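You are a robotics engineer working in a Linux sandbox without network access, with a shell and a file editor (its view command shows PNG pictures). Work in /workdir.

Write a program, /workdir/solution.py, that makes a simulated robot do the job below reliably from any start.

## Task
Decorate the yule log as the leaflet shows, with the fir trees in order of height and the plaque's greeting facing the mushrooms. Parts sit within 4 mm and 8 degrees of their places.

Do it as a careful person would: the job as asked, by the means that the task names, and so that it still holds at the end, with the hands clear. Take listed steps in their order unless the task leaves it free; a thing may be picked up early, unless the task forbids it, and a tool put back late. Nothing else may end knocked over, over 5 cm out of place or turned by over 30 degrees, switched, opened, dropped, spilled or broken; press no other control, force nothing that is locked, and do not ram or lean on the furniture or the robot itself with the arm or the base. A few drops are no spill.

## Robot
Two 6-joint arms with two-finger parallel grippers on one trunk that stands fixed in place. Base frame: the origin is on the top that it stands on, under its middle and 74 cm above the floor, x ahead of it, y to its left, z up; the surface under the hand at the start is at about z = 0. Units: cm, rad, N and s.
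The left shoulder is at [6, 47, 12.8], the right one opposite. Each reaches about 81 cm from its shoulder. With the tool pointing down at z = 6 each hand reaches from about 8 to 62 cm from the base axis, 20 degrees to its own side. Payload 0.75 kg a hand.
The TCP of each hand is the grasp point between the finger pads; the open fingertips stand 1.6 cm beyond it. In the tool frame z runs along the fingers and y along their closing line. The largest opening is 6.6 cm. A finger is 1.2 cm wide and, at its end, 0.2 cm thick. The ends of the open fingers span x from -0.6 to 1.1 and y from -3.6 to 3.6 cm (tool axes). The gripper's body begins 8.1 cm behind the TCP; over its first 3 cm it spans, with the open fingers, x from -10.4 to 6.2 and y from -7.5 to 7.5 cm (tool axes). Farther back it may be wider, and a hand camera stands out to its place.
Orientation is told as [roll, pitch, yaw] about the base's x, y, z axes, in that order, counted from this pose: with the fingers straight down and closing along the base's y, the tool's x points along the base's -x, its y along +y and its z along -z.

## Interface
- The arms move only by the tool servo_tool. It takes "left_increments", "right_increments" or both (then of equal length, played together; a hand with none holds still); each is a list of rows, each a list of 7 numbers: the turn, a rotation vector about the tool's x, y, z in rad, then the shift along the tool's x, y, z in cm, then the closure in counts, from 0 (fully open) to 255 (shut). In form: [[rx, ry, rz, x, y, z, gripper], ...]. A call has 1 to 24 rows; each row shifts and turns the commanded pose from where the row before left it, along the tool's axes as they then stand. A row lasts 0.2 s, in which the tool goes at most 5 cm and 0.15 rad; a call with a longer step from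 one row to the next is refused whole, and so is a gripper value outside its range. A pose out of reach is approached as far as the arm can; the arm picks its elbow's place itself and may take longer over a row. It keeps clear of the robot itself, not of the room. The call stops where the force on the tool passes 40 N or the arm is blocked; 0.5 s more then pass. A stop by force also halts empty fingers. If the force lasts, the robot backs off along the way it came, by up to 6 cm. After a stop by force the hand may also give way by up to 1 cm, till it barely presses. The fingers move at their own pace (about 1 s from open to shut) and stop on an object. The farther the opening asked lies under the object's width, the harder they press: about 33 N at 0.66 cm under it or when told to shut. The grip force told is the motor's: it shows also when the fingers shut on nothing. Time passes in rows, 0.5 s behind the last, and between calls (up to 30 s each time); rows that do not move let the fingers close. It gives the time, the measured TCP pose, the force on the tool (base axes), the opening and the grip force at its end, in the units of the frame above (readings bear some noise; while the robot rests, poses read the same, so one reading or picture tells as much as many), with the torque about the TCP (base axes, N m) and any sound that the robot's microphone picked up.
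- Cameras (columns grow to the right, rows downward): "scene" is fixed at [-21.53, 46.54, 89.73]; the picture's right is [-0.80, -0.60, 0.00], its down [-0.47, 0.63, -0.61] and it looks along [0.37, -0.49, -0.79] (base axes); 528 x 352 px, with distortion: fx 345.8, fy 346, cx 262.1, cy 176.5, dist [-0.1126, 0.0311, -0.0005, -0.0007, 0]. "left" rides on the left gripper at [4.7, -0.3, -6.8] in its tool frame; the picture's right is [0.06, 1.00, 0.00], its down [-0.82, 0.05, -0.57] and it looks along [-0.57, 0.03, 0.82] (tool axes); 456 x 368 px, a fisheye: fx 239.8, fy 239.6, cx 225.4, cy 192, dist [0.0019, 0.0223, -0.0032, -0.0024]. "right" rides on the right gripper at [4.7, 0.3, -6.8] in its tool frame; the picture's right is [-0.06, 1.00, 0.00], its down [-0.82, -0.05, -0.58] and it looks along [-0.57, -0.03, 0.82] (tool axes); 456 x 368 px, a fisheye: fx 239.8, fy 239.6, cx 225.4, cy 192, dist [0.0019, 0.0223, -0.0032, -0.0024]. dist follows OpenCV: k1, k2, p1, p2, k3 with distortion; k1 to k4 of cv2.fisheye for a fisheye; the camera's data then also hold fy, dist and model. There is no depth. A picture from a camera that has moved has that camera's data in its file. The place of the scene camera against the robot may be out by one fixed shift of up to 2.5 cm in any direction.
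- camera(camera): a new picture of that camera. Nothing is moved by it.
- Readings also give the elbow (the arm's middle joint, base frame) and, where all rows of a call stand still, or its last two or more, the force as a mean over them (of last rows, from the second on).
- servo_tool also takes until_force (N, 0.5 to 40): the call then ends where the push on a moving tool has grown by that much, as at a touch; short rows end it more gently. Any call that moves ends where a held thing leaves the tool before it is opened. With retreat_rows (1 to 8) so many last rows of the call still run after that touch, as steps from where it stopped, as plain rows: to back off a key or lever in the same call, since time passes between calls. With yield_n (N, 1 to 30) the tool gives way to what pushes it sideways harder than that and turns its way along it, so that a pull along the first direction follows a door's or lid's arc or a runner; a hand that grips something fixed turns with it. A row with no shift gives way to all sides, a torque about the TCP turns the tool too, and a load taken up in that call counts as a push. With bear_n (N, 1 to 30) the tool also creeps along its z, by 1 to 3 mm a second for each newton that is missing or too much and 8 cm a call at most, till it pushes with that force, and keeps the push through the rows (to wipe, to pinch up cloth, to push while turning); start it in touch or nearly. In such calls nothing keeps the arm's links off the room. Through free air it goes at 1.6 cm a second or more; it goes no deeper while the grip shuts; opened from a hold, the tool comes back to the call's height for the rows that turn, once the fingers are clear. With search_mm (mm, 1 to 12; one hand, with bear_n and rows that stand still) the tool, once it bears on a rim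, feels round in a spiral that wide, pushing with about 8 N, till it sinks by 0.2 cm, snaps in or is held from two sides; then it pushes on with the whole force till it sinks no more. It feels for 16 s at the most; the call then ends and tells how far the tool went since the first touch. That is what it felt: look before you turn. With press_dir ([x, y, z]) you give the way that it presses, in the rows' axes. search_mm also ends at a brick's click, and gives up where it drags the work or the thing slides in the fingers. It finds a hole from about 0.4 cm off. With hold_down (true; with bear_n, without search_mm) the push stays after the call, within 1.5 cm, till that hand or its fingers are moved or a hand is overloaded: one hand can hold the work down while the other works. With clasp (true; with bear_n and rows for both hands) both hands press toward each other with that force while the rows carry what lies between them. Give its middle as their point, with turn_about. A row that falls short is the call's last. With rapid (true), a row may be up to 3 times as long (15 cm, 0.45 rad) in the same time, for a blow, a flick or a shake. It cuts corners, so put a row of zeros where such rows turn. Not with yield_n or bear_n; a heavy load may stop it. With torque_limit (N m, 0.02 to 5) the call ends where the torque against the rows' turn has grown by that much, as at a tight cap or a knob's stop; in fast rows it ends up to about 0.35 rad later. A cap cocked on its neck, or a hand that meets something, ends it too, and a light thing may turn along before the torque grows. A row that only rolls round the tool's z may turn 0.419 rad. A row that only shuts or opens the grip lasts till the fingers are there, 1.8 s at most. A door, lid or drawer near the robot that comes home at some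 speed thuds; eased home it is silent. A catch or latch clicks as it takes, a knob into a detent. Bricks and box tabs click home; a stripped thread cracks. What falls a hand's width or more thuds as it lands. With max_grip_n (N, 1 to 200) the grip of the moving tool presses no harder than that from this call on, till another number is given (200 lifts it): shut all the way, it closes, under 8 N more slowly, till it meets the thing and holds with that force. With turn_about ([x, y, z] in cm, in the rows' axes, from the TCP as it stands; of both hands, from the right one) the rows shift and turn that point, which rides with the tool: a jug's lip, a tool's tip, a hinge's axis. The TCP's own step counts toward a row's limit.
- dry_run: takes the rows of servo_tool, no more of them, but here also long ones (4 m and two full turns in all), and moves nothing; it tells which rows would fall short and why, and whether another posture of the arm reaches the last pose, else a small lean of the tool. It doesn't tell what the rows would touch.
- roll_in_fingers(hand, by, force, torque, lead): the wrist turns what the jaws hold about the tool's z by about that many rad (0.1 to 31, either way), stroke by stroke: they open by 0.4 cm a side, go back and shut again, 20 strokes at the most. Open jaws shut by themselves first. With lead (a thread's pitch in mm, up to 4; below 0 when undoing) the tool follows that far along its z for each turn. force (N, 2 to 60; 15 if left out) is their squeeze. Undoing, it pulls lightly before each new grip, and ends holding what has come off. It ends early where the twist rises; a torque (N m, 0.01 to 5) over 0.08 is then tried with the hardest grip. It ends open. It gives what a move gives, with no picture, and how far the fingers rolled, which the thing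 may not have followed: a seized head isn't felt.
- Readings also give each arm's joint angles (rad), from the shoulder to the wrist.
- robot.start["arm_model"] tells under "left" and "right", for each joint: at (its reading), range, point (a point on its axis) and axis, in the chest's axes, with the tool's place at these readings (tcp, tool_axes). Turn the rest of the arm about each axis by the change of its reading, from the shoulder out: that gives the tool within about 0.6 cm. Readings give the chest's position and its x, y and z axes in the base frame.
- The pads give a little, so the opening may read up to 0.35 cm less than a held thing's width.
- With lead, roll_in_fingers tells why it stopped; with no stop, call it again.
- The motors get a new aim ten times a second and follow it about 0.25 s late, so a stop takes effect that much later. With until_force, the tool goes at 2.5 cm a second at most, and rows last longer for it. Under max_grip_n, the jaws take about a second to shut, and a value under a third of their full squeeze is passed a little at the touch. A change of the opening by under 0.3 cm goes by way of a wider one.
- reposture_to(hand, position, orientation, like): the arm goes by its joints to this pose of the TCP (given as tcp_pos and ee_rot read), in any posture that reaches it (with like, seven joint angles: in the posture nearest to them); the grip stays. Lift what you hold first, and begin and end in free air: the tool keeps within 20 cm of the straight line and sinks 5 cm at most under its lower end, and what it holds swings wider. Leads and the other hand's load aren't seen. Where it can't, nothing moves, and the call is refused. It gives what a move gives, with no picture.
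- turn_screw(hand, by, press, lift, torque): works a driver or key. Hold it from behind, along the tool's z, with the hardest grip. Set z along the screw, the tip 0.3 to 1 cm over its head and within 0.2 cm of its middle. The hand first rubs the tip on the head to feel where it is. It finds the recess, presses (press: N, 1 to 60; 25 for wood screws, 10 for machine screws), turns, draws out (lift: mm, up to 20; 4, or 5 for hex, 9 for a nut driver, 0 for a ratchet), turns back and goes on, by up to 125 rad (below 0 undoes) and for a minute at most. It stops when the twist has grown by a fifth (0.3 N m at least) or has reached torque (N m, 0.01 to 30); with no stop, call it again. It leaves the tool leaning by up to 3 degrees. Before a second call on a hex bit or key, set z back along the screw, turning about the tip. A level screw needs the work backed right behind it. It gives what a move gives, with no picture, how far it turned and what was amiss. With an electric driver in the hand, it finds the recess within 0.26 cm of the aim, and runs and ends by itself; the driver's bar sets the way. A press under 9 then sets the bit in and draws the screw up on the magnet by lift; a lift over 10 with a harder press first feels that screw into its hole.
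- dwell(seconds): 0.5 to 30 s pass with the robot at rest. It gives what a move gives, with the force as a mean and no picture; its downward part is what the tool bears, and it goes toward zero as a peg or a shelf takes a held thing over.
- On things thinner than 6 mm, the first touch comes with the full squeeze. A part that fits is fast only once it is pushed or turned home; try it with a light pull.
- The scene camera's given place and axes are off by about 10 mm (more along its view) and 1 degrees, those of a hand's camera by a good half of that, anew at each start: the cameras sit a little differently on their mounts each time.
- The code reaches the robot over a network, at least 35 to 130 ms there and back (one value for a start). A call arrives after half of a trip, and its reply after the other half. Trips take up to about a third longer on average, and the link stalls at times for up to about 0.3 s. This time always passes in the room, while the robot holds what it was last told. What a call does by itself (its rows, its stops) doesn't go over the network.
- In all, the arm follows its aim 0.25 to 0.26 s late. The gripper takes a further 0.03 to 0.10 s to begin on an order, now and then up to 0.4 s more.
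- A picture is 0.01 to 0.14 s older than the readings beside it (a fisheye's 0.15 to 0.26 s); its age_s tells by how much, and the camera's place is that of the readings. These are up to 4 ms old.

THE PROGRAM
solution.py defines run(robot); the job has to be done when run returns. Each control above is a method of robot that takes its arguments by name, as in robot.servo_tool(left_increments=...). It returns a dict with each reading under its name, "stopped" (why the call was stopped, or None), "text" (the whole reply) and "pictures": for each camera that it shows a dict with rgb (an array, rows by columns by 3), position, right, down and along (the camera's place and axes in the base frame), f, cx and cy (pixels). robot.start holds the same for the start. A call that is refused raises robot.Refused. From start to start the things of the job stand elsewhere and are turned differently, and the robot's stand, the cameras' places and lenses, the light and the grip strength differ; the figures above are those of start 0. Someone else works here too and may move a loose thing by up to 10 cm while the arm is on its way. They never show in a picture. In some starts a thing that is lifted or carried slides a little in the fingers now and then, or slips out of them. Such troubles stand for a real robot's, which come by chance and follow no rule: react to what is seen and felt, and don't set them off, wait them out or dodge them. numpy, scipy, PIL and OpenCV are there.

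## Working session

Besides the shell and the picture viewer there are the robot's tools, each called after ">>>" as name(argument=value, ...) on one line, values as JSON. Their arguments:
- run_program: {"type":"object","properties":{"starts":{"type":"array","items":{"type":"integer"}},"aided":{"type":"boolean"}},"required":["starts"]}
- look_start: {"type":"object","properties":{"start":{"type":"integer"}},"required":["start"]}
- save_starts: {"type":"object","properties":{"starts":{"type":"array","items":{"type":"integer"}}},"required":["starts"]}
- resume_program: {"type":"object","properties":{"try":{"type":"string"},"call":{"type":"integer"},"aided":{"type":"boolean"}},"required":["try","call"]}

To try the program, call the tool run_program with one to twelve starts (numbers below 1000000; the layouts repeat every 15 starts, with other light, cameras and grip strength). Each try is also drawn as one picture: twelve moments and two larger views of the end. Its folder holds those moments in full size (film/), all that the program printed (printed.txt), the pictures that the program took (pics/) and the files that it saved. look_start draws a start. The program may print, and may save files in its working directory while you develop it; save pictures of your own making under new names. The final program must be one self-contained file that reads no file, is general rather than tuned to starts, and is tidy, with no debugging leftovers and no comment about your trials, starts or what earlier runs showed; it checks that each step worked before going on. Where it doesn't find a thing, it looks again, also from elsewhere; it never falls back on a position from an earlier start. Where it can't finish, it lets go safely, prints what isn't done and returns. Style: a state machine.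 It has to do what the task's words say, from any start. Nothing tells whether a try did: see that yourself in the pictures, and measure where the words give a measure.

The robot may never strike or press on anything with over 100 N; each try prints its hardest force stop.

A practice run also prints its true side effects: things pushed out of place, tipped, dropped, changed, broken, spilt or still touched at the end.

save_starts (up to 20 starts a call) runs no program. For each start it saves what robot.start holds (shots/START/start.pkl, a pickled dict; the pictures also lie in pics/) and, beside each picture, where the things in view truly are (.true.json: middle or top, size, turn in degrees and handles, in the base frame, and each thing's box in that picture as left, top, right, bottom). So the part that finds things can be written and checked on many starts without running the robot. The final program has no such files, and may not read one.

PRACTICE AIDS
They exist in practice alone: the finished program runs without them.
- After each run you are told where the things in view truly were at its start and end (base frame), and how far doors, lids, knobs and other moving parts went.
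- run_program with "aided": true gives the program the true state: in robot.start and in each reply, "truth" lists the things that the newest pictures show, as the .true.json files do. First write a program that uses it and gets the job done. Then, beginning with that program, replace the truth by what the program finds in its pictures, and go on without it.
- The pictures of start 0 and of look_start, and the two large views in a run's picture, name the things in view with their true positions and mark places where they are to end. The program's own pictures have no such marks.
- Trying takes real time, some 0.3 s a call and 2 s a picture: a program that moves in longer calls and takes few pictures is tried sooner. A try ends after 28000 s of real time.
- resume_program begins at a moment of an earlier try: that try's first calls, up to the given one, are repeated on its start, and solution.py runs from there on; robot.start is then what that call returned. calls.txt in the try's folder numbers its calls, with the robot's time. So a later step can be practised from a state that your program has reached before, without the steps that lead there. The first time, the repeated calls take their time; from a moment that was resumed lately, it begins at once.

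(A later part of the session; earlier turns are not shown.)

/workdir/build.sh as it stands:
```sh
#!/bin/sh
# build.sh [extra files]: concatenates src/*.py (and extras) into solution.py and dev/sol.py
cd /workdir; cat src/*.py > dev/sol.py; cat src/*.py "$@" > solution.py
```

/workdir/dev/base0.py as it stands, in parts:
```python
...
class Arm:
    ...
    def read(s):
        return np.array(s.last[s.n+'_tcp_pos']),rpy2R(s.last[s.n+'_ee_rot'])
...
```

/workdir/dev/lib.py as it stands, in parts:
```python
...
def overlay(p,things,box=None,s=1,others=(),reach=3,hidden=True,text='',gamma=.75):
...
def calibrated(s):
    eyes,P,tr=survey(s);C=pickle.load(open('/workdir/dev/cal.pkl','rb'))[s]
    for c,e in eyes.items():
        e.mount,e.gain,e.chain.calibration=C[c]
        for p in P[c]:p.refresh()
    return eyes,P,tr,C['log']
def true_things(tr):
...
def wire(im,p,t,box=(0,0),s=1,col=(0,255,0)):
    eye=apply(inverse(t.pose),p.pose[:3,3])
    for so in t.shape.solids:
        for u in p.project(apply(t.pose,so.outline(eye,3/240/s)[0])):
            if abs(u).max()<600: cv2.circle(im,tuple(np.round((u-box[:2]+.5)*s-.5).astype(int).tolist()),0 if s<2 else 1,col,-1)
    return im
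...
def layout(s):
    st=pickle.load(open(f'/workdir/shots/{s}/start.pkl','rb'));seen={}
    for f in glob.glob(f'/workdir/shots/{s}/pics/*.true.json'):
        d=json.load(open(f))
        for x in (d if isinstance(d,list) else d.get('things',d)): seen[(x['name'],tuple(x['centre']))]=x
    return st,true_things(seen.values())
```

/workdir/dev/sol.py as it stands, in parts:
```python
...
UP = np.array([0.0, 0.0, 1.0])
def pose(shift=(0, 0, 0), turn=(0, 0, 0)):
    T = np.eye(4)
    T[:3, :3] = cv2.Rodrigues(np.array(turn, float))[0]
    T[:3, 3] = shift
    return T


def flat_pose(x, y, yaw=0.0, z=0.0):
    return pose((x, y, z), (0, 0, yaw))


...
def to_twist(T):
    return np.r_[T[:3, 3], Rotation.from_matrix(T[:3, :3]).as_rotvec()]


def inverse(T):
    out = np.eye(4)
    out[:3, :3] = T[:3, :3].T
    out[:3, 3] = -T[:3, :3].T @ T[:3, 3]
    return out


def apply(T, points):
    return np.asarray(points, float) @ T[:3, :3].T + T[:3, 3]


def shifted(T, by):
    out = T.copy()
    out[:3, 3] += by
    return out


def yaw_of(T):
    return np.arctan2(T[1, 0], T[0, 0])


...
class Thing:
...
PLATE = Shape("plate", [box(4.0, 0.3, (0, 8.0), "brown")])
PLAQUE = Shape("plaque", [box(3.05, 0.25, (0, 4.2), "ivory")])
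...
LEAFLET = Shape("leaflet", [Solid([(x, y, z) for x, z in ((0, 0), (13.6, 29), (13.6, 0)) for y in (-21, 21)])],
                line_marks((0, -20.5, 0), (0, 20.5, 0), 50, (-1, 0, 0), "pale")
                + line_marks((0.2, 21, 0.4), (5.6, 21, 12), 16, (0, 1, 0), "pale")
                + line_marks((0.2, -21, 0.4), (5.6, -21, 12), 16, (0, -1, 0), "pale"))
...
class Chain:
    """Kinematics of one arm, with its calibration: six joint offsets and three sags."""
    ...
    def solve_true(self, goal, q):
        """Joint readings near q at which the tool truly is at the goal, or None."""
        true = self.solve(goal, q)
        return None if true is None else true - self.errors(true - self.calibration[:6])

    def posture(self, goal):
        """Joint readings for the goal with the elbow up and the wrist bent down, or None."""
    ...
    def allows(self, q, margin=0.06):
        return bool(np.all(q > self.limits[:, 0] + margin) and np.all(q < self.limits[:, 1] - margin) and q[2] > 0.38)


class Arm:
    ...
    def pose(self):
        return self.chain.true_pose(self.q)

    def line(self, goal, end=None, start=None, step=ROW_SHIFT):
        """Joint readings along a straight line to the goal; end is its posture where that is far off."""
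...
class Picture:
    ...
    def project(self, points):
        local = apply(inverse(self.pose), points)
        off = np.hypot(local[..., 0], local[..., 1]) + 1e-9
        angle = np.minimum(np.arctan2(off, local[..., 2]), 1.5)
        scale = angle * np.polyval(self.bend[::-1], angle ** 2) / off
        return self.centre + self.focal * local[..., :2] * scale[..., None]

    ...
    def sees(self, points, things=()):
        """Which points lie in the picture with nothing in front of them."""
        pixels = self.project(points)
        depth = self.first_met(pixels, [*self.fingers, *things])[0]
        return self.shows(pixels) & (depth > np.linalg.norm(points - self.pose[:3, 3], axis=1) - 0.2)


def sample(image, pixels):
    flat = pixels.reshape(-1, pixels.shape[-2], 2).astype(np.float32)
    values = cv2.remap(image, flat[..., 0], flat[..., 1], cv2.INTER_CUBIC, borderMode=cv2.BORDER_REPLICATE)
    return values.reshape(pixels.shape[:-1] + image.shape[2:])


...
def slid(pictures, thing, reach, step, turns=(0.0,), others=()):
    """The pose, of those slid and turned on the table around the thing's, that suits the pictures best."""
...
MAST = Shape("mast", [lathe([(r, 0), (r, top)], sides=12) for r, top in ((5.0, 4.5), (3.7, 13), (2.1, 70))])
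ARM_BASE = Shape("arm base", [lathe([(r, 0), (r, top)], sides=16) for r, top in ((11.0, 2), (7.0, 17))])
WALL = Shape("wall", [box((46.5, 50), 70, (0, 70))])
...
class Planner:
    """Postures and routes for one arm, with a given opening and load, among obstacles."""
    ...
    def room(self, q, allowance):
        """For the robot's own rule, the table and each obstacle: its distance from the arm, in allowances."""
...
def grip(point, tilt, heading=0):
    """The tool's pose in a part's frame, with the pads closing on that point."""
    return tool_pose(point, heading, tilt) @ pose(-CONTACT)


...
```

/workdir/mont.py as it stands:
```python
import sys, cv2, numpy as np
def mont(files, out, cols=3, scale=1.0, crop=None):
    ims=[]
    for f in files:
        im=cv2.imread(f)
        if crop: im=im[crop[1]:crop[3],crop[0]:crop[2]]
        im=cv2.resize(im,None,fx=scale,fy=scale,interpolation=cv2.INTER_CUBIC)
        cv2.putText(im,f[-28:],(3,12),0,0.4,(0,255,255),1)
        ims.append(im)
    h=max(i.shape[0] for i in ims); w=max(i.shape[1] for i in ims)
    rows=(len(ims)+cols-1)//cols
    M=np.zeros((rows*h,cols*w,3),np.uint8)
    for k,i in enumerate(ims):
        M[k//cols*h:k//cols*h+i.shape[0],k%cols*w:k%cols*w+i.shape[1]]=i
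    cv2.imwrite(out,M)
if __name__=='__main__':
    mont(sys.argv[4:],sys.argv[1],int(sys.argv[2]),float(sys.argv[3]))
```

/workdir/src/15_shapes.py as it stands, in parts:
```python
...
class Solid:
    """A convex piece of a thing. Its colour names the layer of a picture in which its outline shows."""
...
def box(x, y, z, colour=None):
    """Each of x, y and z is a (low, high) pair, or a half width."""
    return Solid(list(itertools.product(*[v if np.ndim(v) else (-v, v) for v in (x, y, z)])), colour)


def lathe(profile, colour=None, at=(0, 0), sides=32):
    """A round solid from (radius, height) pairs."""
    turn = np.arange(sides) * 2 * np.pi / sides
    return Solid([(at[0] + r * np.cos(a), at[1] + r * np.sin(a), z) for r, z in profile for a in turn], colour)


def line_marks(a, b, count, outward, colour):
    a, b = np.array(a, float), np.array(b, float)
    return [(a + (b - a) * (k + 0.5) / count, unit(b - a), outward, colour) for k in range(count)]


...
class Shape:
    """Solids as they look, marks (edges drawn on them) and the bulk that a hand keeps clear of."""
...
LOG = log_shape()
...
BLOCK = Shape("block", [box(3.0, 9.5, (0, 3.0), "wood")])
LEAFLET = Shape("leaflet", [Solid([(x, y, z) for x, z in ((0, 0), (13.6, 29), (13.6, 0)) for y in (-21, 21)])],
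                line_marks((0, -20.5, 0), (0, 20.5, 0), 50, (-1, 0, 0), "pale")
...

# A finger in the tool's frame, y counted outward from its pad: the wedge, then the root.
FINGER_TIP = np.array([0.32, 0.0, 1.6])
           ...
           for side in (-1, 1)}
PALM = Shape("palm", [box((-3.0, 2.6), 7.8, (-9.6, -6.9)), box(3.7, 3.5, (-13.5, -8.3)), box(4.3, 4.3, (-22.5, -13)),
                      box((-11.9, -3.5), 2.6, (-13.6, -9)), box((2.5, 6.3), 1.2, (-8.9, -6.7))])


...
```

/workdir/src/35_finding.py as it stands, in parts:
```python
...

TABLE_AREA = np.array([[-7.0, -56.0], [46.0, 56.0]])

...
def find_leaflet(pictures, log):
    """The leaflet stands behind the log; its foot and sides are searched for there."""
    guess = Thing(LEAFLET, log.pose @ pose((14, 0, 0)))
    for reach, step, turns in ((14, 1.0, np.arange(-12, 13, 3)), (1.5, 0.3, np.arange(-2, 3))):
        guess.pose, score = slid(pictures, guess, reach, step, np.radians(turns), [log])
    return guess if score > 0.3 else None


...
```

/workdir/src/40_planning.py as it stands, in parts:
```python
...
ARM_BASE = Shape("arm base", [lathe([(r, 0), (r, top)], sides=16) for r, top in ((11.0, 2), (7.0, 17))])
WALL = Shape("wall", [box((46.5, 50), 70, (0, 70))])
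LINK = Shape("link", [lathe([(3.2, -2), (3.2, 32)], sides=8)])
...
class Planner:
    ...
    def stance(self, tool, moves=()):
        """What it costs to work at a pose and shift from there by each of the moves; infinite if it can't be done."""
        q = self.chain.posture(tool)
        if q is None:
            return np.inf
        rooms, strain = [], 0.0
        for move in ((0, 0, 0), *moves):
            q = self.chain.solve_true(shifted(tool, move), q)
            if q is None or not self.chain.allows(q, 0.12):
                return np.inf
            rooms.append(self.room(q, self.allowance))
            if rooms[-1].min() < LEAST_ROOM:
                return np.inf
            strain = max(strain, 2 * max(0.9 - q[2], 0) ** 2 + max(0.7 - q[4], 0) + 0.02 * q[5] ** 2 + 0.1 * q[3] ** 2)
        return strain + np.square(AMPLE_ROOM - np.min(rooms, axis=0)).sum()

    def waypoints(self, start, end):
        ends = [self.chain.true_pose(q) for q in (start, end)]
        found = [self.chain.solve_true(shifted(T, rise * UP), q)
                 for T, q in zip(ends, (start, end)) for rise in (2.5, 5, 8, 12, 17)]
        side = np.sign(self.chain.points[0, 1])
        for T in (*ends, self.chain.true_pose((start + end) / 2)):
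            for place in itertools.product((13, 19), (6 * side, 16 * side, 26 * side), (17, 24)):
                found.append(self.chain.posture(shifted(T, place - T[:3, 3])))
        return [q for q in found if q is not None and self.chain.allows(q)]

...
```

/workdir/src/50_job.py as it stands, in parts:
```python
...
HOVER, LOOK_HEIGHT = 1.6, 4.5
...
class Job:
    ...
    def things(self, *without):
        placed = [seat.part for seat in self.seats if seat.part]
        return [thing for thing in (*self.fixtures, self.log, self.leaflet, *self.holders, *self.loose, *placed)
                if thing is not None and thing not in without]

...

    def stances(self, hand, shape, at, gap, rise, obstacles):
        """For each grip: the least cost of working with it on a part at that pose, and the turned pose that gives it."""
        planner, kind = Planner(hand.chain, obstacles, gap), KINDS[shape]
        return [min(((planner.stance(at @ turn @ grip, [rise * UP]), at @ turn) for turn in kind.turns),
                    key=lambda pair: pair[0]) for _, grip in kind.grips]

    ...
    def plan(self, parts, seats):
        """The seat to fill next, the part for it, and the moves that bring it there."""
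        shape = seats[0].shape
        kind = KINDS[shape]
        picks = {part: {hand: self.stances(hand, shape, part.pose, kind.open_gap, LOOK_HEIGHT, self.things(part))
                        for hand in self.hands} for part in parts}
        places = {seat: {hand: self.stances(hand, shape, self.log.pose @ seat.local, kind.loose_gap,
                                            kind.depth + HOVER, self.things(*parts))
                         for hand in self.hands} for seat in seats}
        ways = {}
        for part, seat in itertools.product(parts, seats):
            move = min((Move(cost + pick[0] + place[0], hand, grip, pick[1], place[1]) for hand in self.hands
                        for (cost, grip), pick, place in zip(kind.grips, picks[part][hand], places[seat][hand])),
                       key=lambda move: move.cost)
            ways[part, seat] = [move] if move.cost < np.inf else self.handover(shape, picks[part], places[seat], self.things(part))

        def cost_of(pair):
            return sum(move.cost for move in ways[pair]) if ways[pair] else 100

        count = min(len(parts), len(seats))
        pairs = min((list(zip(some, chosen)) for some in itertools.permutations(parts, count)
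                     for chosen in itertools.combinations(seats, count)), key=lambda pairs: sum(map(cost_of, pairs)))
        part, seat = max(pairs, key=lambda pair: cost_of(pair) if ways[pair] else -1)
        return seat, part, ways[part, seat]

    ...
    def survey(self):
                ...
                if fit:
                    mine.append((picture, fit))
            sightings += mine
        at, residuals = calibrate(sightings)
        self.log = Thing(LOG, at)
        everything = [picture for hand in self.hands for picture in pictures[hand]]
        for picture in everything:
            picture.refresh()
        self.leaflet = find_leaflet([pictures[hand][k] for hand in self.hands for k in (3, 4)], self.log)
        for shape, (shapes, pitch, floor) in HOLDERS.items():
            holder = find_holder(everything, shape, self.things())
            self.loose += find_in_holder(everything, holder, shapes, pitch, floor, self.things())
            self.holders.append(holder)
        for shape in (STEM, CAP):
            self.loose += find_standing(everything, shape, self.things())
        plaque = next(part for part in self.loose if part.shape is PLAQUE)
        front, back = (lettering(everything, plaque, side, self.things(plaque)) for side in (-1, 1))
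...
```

```bash
cd /workdir/dev && cat > p3.py <<'E'
from lib import *
st,T=layout(6);ch={c:Chain(st,c) for c in('left','right')}
fix=[Thing(MAST),Thing(WALL)]+[Thing(ARM_BASE,flat_pose(*c.points[0,:2])) for c in ch.values()]
lf=[t for t in T if t.shape is LEAFLET][0];print(lf.pose[:3,3],np.degrees(yaw_of(lf.pose)))
part=[t for t in T if t.shape is PLAQUE][0];O=fix+[t for t in T if t is not part and t.shape is not PLATE]
P=Planner(ch['left'],O,2.7)
for hd,x in((0,-1),(0,-2.2),(180,1),(180,-2)):
  for t in(-35,-25,-15,5,15,25,35,45,55):
    q=ch['left'].posture(part.pose@grip((x,0,3.2),t,hd))
    if q is not None:
        r=P.room(q,P.allowance);print(hd,x,t,r[:2],[(o.shape.kind,round(v,1).item()) for o,v in zip(O,r[2:]) if v<1.4])
for s in range(15):
    st,T=layout(s);lf=[t for t in T if t.shape is LEAFLET][0];part=[t for t in T if t.shape is PLAQUE][0];print(s,lf.pose[:2,3],round(np.degrees(yaw_of(lf.pose))),apply(inverse(lf.pose),part.pose[:3,3]))
E
python p3.py; cd ..; python mont.py view/a.png 3 1.0 shots/6/pics/000_scene.png runs/007_start6/pics/0{04,24}_left.png
```

```text
[26.1  0.5  0. ] 0.0
0 -1 -35 [1.4 1.4] [('wall', -1.1), ('leaflet', 0.7)]
0 -1 -25 [1.4 1.4] [('wall', -1.2), ('leaflet', 0.1)]
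0 -1 -15 [1.4 1.4] [('wall', -1.0), ('leaflet', -0.4)]
0 -1 5 [1.4 1.4] [('wall', 1.0), ('leaflet', -1.6)]
0 -1 15 [1.4 1.4] [('leaflet', -2.1)]
0 -1 25 [1.4 1.4] [('leaflet', -1.8)]
0 -1 35 [1.4 1.4] [('leaflet', -1.9)]
0 -1 45 [1.4 1.4] [('leaflet', -1.7)]
0 -1 55 [1.4 1.4] [('leaflet', -1.8)]
0 -2.2 -35 [1.4 1.4] [('wall', -1.1), ('leaflet', 0.2)]
0 -2.2 -25 [1.4 1.4] [('wall', -1.1), ('leaflet', -0.3)]
0 -2.2 -15 [1.4 1.4] [('wall', -0.6), ('leaflet', -0.9)]
0 -2.2 5 [1.4 1.4] [('leaflet', -2.0)]
0 -2.2 15 [1.4 1.4] [('leaflet', -1.7)]
0 -2.2 25 [1.4 1.4] [('leaflet', -1.8)]
0 -2.2 35 [1.4 1.4] [('leaflet', -1.6)]
0 -2.2 45 [1.4 1.4] [('leaflet', -1.7)]
0 -2.2 55 [1.4 1.4] [('leaflet', -1.1), ('log', 1.2)]
180 1 -35 [1.4 1.4] [('leaflet', -2.3), ('log', 0.9)]
180 1 -25 [1.4 1.4] [('leaflet', -2.2)]
180 1 -15 [1.4 1.4] [('leaflet', -1.7)]
180 1 5 [1.4 1.4] [('leaflet', -0.6)]
180 1 15 [1.4 1.4] [('wall', 0.0), ('leaflet', -0.0)]
180 1 25 [1.4 1.4] [('wall', -0.9), ('leaflet', 0.6)]
180 1 35 [1.4 1.4] [('wall', -0.9), ('leaflet', 1.2)]
180 1 45 [1.4 1.4] [('wall', -1.0)]
180 1 55 [1.4 1.4] [('wall', -1.1)]
180 -2 -35 [1.4 1.4] [('leaflet', -2.0), ('log', 0.4)]
180 -2 -25 [1.4 1.4] [('leaflet', -1.9), ('log', 1.0)]
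180 -2 -15 [1.4 1.4] [('leaflet', -1.7)]
180 -2 5 [1.4 1.4] [('leaflet', -1.8)]
180 -2 15 [1.4 1.4] [('wall', 1.3), ('leaflet', -1.2)]
180 -2 25 [1.4 1.4] [('wall', -0.2), ('leaflet', -0.6)]
180 -2 35 [1.4 1.4] [('wall', -0.9), ('leaflet', -0.0)]
180 -2 45 [1.4 1.4] [('wall', -0.9), ('leaflet', 0.5)]
180 -2 55 [1.4 1.4] [('wall', -0.9), ('leaflet', 1.1)]
0 [27.8 -2.1] 0 [-1.4 28.7  0.6]
1 [28.4 -2.6] 0 [ 1.4 26.9  0.6]
2 [30.    0.72] -1 [-11.83  18.78   0.6 ]
3 [29.11 -3.24] -3 [-0.46 29.66  0.6 ]
4 [29.4   1.64] -2 [-10.3   19.82   0.6 ]
5 [27.8  -1.72] 1 [-8.79 23.68  0.6 ]
6 [26.1  0.5] 0 [ 8.7 27.7  0.6]
7 [29.4  -8.24] 2 [-11.09  34.85   0.6 ]
8 [27.71  2.34] 3 [-6.76 24.14  0.6 ]
9 [ 27.51 -10.16] 3 [ 6.69 30.35  0.6 ]
10 [28.6  1.6] 0 [-12.4  19.4   0.6]
11 [27.2  -7.56] -2 [-8.23 32.    0.6 ]
12 [28.82  2.83] 4 [-10.85  18.48   0.6 ]
13 [28.6   5.06] 2 [-7.82 14.12  0.6 ]
14 [29.4  -4.84] 2 [ 0.09 28.55  0.6 ][ WARN:0@0.020] global loadsave.cpp:275 findDecoder imread_('runs/007_start6/pics/004_left.png'): can't open/read file: check file path/integrity
Traceback (most recent call last):
  File "/workdir/mont.py", line 17, in <module>
    mont(sys.argv[4:],sys.argv[1],int(sys.argv[2]),float(sys.argv[3]))
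    ~~~~^^^^^^^^^^^^^^^^^^^^^^^^^^^^^^^^^^^^^^^^^^^^^^^^^^^^^^^^^^^^^^
  File "/workdir/mont.py", line 7, in mont
    im=cv2.resize(im,None,fx=scale,fy=scale,interpolation=cv2.INTER_CUBIC)
cv2.error: OpenCV(4.12.0) /io/opencv/modules/imgproc/src/resize.cpp:4208: error: (-215:Assertion failed) !ssize.empty() in function 'resize'
```

View /workdir/view/a.png

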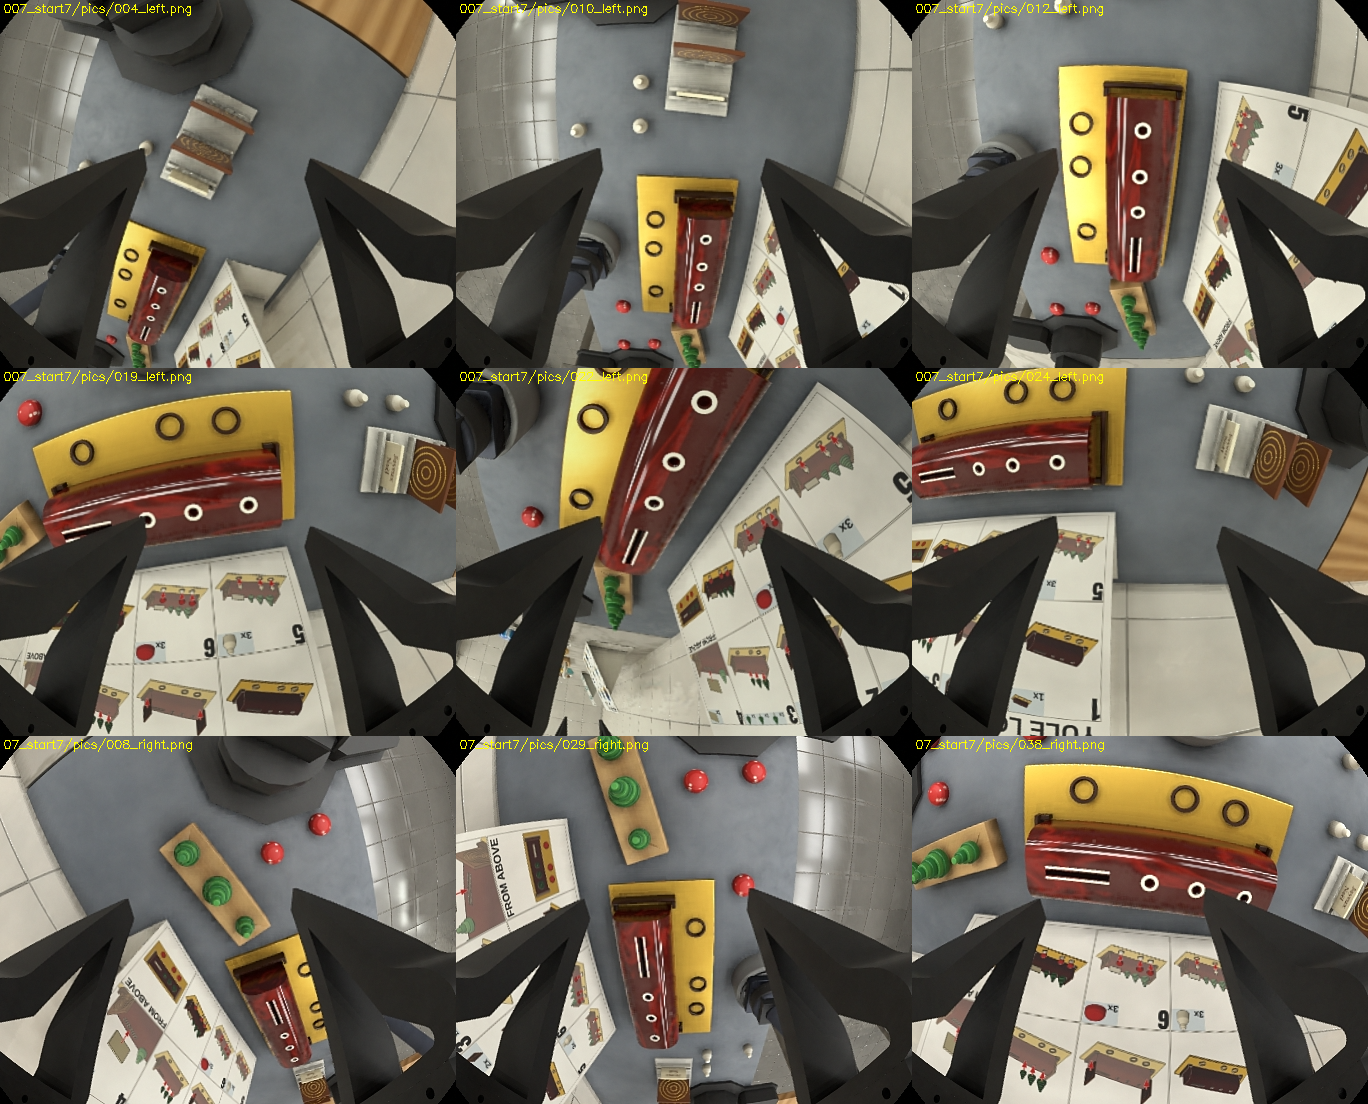

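```bash
cd /workdir/dev && cat > p4.py <<'E'
from lib import *
e,P,tr,lg=calibrated(6);T=true_things(tr);lf=[t for t in T if t.shape is LEAFLET][0]
ims=[wire(overlay(P['left'][k],[],s=1.5),P['left'][k],lf,s=1.5) for k in(0,7)]
cv2.imwrite('../view/a.png',np.hstack(ims))
E
python p4.py
```

```text
(no output)
```

View /workdir/view/a.png

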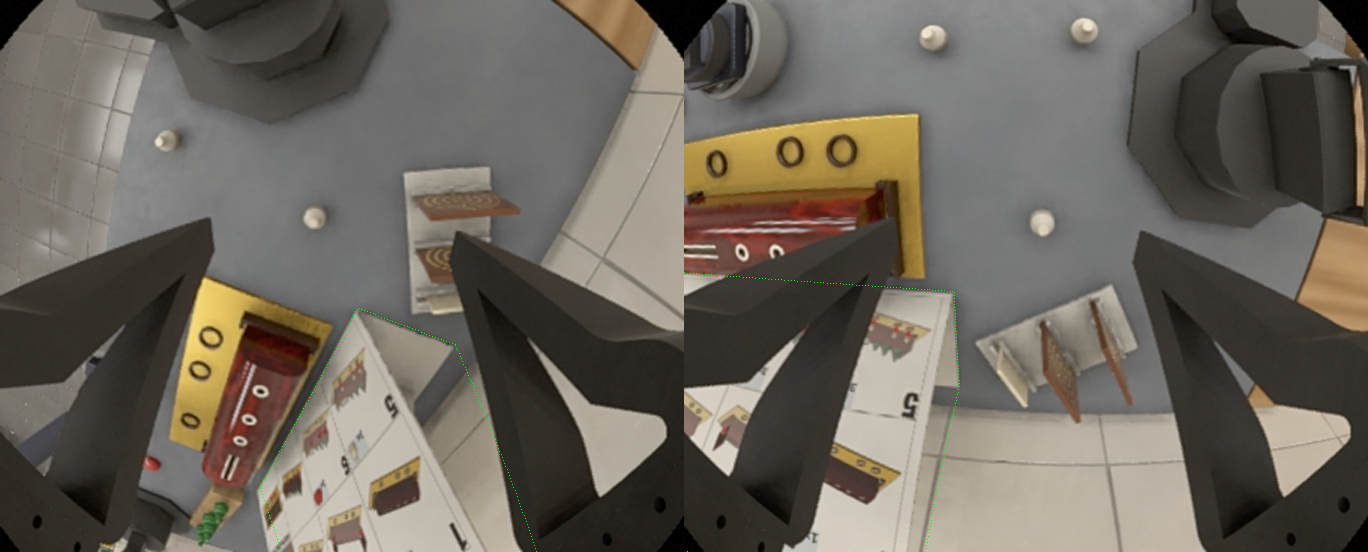

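```bash
cd /workdir/dev && cat > p4.py <<'E'
from lib import *
ims=[]
xs=np.arange(-12,60,.25);ys=np.arange(70,0,-.25)
for s in range(12):
    e,P,tr,lg=calibrated(s);p=P['left'][7]
    G=np.array([[(x,y,0) for y in ys] for x in xs[::-1]],float);im=np.clip(sample(p.rgb,p.project(G)),0,255).astype(np.uint8)[...,::-1].copy()
    for x in(-5,40,45,50):cv2.line(im,(0,int((60-x)*4)),(60,int((60-x)*4)),(0,255,0))
    cv2.putText(im,str(s),(200,15),0,.5,(0,255,255));ims.append(im)
cv2.imwrite('../view/a.png',np.vstack([np.hstack(ims[k:k+4]) for k in(0,4,8)]))
E
python p4.py
```

```text
(no output)
```

View /workdir/view/a.png

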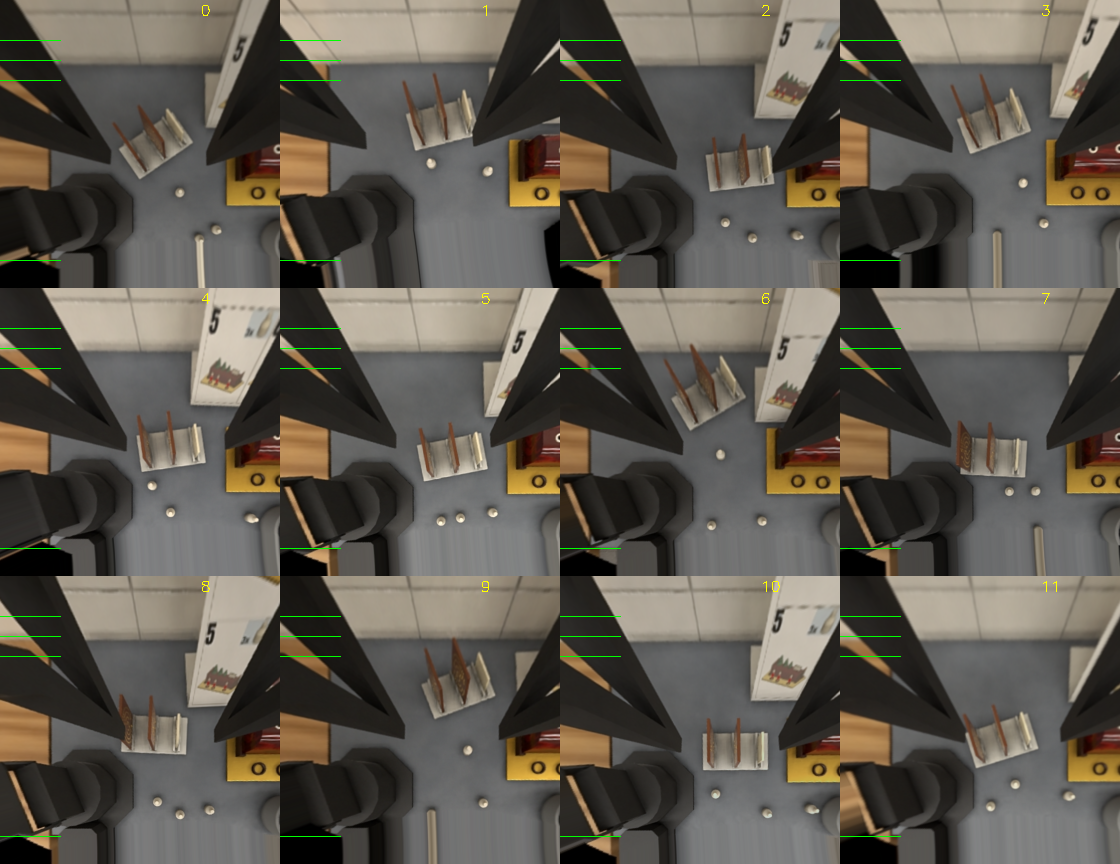

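```bash
cd /workdir/dev && cat > p4.py <<'E'
from lib import *
for s in (0,2,6,7,9):
    e,P,tr,lg=calibrated(s);T=true_things(tr);lf=[t for t in T if t.shape is LEAFLET];out=[]
    for x in np.arange(42,51,.5):
        G=np.array([[(x,y,z) for y in np.arange(25,60,.2)] for z in np.arange(1,22,.2)],float);I=[];M=True
        for k in(6,7):
            p=P['left'][k];g=p.rgb[...,1];g=g-cv2.GaussianBlur(g,(0,0),3);I.append(sample(g,p.project(G)));m=p.sees(G.reshape(-1,3),lf).reshape(G.shape[:2]);M=M&(cv2.erode(m.astype(np.uint8),np.ones((15,15)))>0)
        out.append(np.corrcoef(I[0][M],I[1][M])[0,1])
    print(s,M.sum(),np.arange(42,51,.5)[np.argmax(out)],np.array(out))
E
python p4.py
```

```text
0 4550 44.5 [ 0.76  0.67  0.65  0.66  0.74  0.85  0.82  0.56  0.22  0.   -0.06 -0.04  0.01  0.02  0.   -0.03 -0.07 -0.1 ]
2 2675 47.0 [ 0.11 -0.15 -0.08 -0.07  0.04  0.15  0.3   0.41  0.48  0.52  0.53  0.52  0.49  0.5   0.48  0.44  0.43  0.38]
6 2019 45.5 [ 0.42  0.41  0.37  0.43  0.53  0.59  0.64  0.65  0.65  0.61  0.55  0.44  0.33  0.25  0.16  0.07 -0.02 -0.1 ]
7 3839 42.0 [ 0.91  0.85  0.77  0.76  0.59  0.49  0.37  0.23  0.09 -0.05 -0.17 -0.24 -0.3  -0.35 -0.38 -0.39 -0.4  -0.39]
9 3347 42.0 [ 0.59  0.43  0.27  0.38  0.23  0.19  0.12  0.03 -0.07 -0.19 -0.28 -0.33 -0.35 -0.38 -0.4  -0.41 -0.42 -0.42]
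```

```bash
cd /workdir && python - <<'E'
p='src/15_shapes.py';s=open(p).read()
a=s.index("LEAFLET = ");b=s.index("# A finger in")
s=s[:a]+'''LEAFLET = Shape("leaflet", [Solid([(x + back, y, z) for x, z in ((0, 0), (13.3, 29)) for back in (0, 0.5) for y in (-21, 21)]),
                            box((0, 13.6), 21, (0, 0.4))],
                line_marks((0, -20.5, 0), (0, 20.5, 0), 40, (-1, 0, 0), "pale")
                + [mark for side in (-1, 1) for a, b in (((0.2, 0.4), (3.7, 8)), ((0.5, 0.2), (13, 0.2)))
                   for mark in line_marks((a[0], 21 * side, a[1]), (b[0], 21 * side, b[1]), 14, (0, side, 0), "pale")])

'''+s[b:]
s=s.replace("box(4.3, 4.3, (-22.5, -13)),\n                      box(","lathe([(4.3, -22.5), (4.3, -13)], sides=12), box(")
s=s.replace("box(3.7, 3.5, (-13.5, -8.3)), lathe(","box(3.7, 3.5, (-13.5, -8.3)),\n                      lathe(").replace("(-13.6, -9)), box((2.5","(-13.6, -9)),\n                      box((2.5")
open(p,'w').write(s)
p='src/35_finding.py';s=open(p).read()
s=s.replace("[46.0, 56.0]","[44.0, 56.0]")
s=s.replace("((14, 1.0, np.arange(-12, 13, 3)), (1.5, 0.3, np.arange(-2, 3))):","((14, 1.0, np.arange(-12, 13, 3)), (4, 0.5, (-2, 0, 2)), (0.8, 0.2, (-1, 0, 1))):")
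s=s.replace("return guess if score > 0.3 else None","return guess if score > 0.12 else None")
open(p,'w').write(s)
p='src/40_planning.py';s=open(p).read()
s=s.replace("box((46.5, 50), 70","box((43.8, 50), 70")
s=s.replace("""            if q is None or not self.chain.allows(q, 0.12):""","""            if q is None or not self.chain.allows(q, 0.12) or q[2] < 0.45:""")
open(p,'w').write(s)
p='src/50_job.py';s=open(p).read()
s=s.replace("def stances(self, hand, shape, at, gap, rise, obstacles):","def stances(self, hand, shape, at, gap, moves, obstacles):").replace("@ grip, [rise * UP])","@ grip, moves)")
s=s.replace("kind.open_gap, LOOK_HEIGHT, self.things(part))","kind.open_gap, [LOOK_HEIGHT * UP], self.things(part))")
s=s.replace("kind.depth + HOVER, self.things(*parts))","[seat.aside + LOOK_HEIGHT * UP], self.things(*parts))")
s=s.replace("find_leaflet([pictures[hand][k] for hand in self.hands for k in (3, 4)], self.log)","find_leaflet(everything, self.log)")
open(p,'w').write(s)
E
./build.sh dev/trace.py; cd dev; cat > p4.py <<'E'
from lib import *
for s in range(12):
    e,P,tr,lg=calibrated(s);T=true_things(tr);t=[t for t in T if t.shape is LEAFLET][0];t0=time.time()
    A=P['left']+P['right'];lf=find_leaflet(A,Thing(LOG,lg))
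    print(s,lf and to_twist(inverse(t.pose)@lf.pose)[[0,1,5]],round(slid(A,t,.6,.2,others=[Thing(LOG,lg)])[1],2),round(time.time()-t0))
E
export OMP_NUM_THREADS=1 OPENBLAS_NUM_THREADS=1; python p4.py & python p2.py 6 3 9 1 > /tmp/a.txt; wait; cat /tmp/a.txt
```

```text
0 [0.  0.4 0. ] 0.6 4
1 [ 0.1 -0.1  0. ] 0.61 4
2 [ 0.   -0.12  0.  ] 0.58 4
3 [ 0.11 -0.45  0.  ] 0.67 3
4 [ 0.1  -0.13  0.  ] 0.62 3
5 [ 0.2  -0.18 -0.  ] 0.59 4
6 [ 0.1 -0.2  0. ] 0.53 3
7 [ 0.31  0.33 -0.  ] 0.72 4
8 [ 0.1   0.15 -0.  ] 0.6 3
9 [ 0.01  0.46 -0.02] 0.62 4
10 [ 0.1 -0.1  0. ] 0.61 4
11 [ 0.1  -0.13  0.  ] 0.65 4
== start 6 16
  right end plate left c0.8 t55 h31->240 | right c5.2 t35 h60->0 [19. -5.] [11, 25, 8, 11, 12] 
  plaque left c1.3 t5 h211->90  [12] the left arm finds no clear way
59.8
== start 3 16
  right end plate left c0.8 t55 h21->240 | right c5.2 t35 h60->0 [19. -5.] [11, 25, 8, 11, 12] 
56.8
== start 9 16
  right end plate left c0.8 t55 h21->240 | right c5.2 t35 h60->0 [19. -5.] [11, 24, 8, 11, 17] 
48.7
== start 1 16
  right end plate left c0.8 t55 h14->240 | right c5.2 t35 h60->0 [19. -5.] [11, 25, 8, 11, 16] 
51.9
```

```bash
cd /workdir && python - <<'E'
p='src/40_planning.py';s=open(p).read()
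s=s.replace("""        found = [self.chain.solve_true(shifted(T, rise * UP), q)
                 for T, q in zip(ends, (start, end)) for rise in (2.5, 5, 8, 12, 17)]
""","""        shifts = [rise * UP for rise in (2.5, 5, 8, 12, 17)] + [(x, y, 2.5) for x, y in ((-5, 0), (-3, 5), (-3, -5), (4, 0))]
        found = [self.chain.solve_true(shifted(T, shift), q) for T, q in zip(ends, (start, end)) for shift in shifts]
""")
open(p,'w').write(s)
E
./build.sh dev/trace.py; cd dev; python p2.py 6
```

```text
== start 6 16
  right end plate left c0.8 t55 h31->240 | right c5.2 t35 h60->0 [19. -5.] [11, 25, 8, 11, 12] 
  left end plate left c0.5 t25 h31->0  [10, 9, 13] 
  tall fir tree right c0.2 t25 h278->75  [9, 13, 22] 
  medium fir tree right c0.2 t25 h263->75  [17, 22] 
  small fir tree right c0.1 t15 h23->75  [13, 15] 
  plaque left c1.3 t5 h211->90  [12] the left arm finds no clear way
  left stem left c1.1 t25 h329->345  [12, 9] 
  middle stem left c1.1 t-5 h246->165  [9, 16] 
  right stem left c0.6 t5 h305->345  [13, 20] 
  left cap left c0.7 t25 h207->345  [15, 27] 
  right cap right c0.5 t5 h107->345  [11, 9, 15] 
  middle cap right c0.4 t5 h67->15  [7, 18] 
48.4
```

>>> run_program(starts=[7], aided=true)

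```text
start 7: the program ran to its end; ended at 214 s after 139 calls; force stops 0; side effects: none; picture: runs/009_start7/film.png
truly, at the start (base frame, cm): chocolate end plate middle [17.7, 37.2, 4.6], turned -93.0 degrees; chocolate end plate middle [17.4, 31.7, 4.6], turned -93.0 degrees; greeting plaque middle [17.1, 26.2, 2.7], turned -3.0 degrees; tall fir tree middle [20.2, -31.2, 4.8], turned 104.0 degrees; medium fir tree middle [21.8, -37.6, 4.3], turned 104.0 degrees; small fir tree middle [18.6, -24.8, 3.9], turned 104.0 degrees; mushroom stem middle [-0.5, 20.9, 1.7], turned 126.0 degrees; mushroom cap middle [4.1, -17.2, 0.9], turned 68.0 degrees; mushroom stem middle [9.0, 27.8, 1.7], turned 121.0 degrees; mushroom cap middle [10.9, -32.7, 0.9], turned 52.0 degrees; mushroom stem middle [9.1, 21.5, 1.7], turned 118.0 degrees; mushroom cap middle [2.4, -34.3, 0.9], turned 88.0 degrees; yule log leaflet middle [36.2, -8.0, 14.5], turned -88.0 degrees; yule log middle [16.5, -2.2, 3.8], turned -90.0 degrees; tree block middle [20.2, -31.2, 1.5], turned -76.0 degrees; chocolate rack middle [17.4, 31.7, 0.9], turned -93.0 degrees
truly, at the end (base frame, cm): chocolate end plate middle [19.4, 10.9, 5.4], turned 90.0 degrees; chocolate end plate middle [19.4, -15.1, 5.4], turned -90.0 degrees; greeting plaque middle [17.1, 26.2, 2.7], turned -3.0 degrees; tall fir tree middle [27.7, 8.5, 3.9], turned 109.0 degrees; medium fir tree middle [21.8, -37.7, 4.3], turned 104.0 degrees; small fir tree middle [18.6, -24.8, 3.9], turned 104.0 degrees; mushroom stem middle [-0.5, 20.9, 1.7], turned 126.0 degrees; mushroom cap middle [4.1, -17.2, 0.9], turned 68.0 degrees; mushroom stem middle [9.0, 27.8, 1.7], turned 121.0 degrees; mushroom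 cap middle [10.9, -32.7, 0.9], turned 52.0 degrees; mushroom stem middle [9.1, 21.5, 1.7], turned 118.0 degrees; mushroom cap middle [2.4, -34.3, 0.9], turned 88.0 degrees; yule log middle [16.5, -2.2, 3.8], turned -90.0 degrees; yule log leaflet middle [36.3, -8.0, 14.5], turned -88.0 degrees; chocolate rack middle [17.4, 31.7, 0.9], turned -93.0 degrees; tree block middle [20.2, -31.3, 1.5], turned -76.0 degrees
t recent call last):
  File "solution.py", line 1450, in run
    state = state()
  File "solution.py", line 1389, in release
    hand.go(shifted(hand.pose, LOOK_HEIGHT * UP), step=1.0)
    ~~~~~~~^^^^^^^^^^^^^^^^^^^^^^^^^^^^^^^^^^^^^^^^^^^^^^^^
  File "solution.py", line 465, in go
    self.follow(path, free)
    ~~~~~~~~~~~^^^^^^^^^^^^
  File "solution.py", line 1440, in _follow2
    try: _follow(self, path, *a, **k)
         ~~~~~~~^^^^^^^^^^^^^^^^^^^^^
  File "solution.py", line 456, in follow
    raise Trouble(f"the {self.name} arm fell short")
<run_path>.Trouble: the right arm fell short
```

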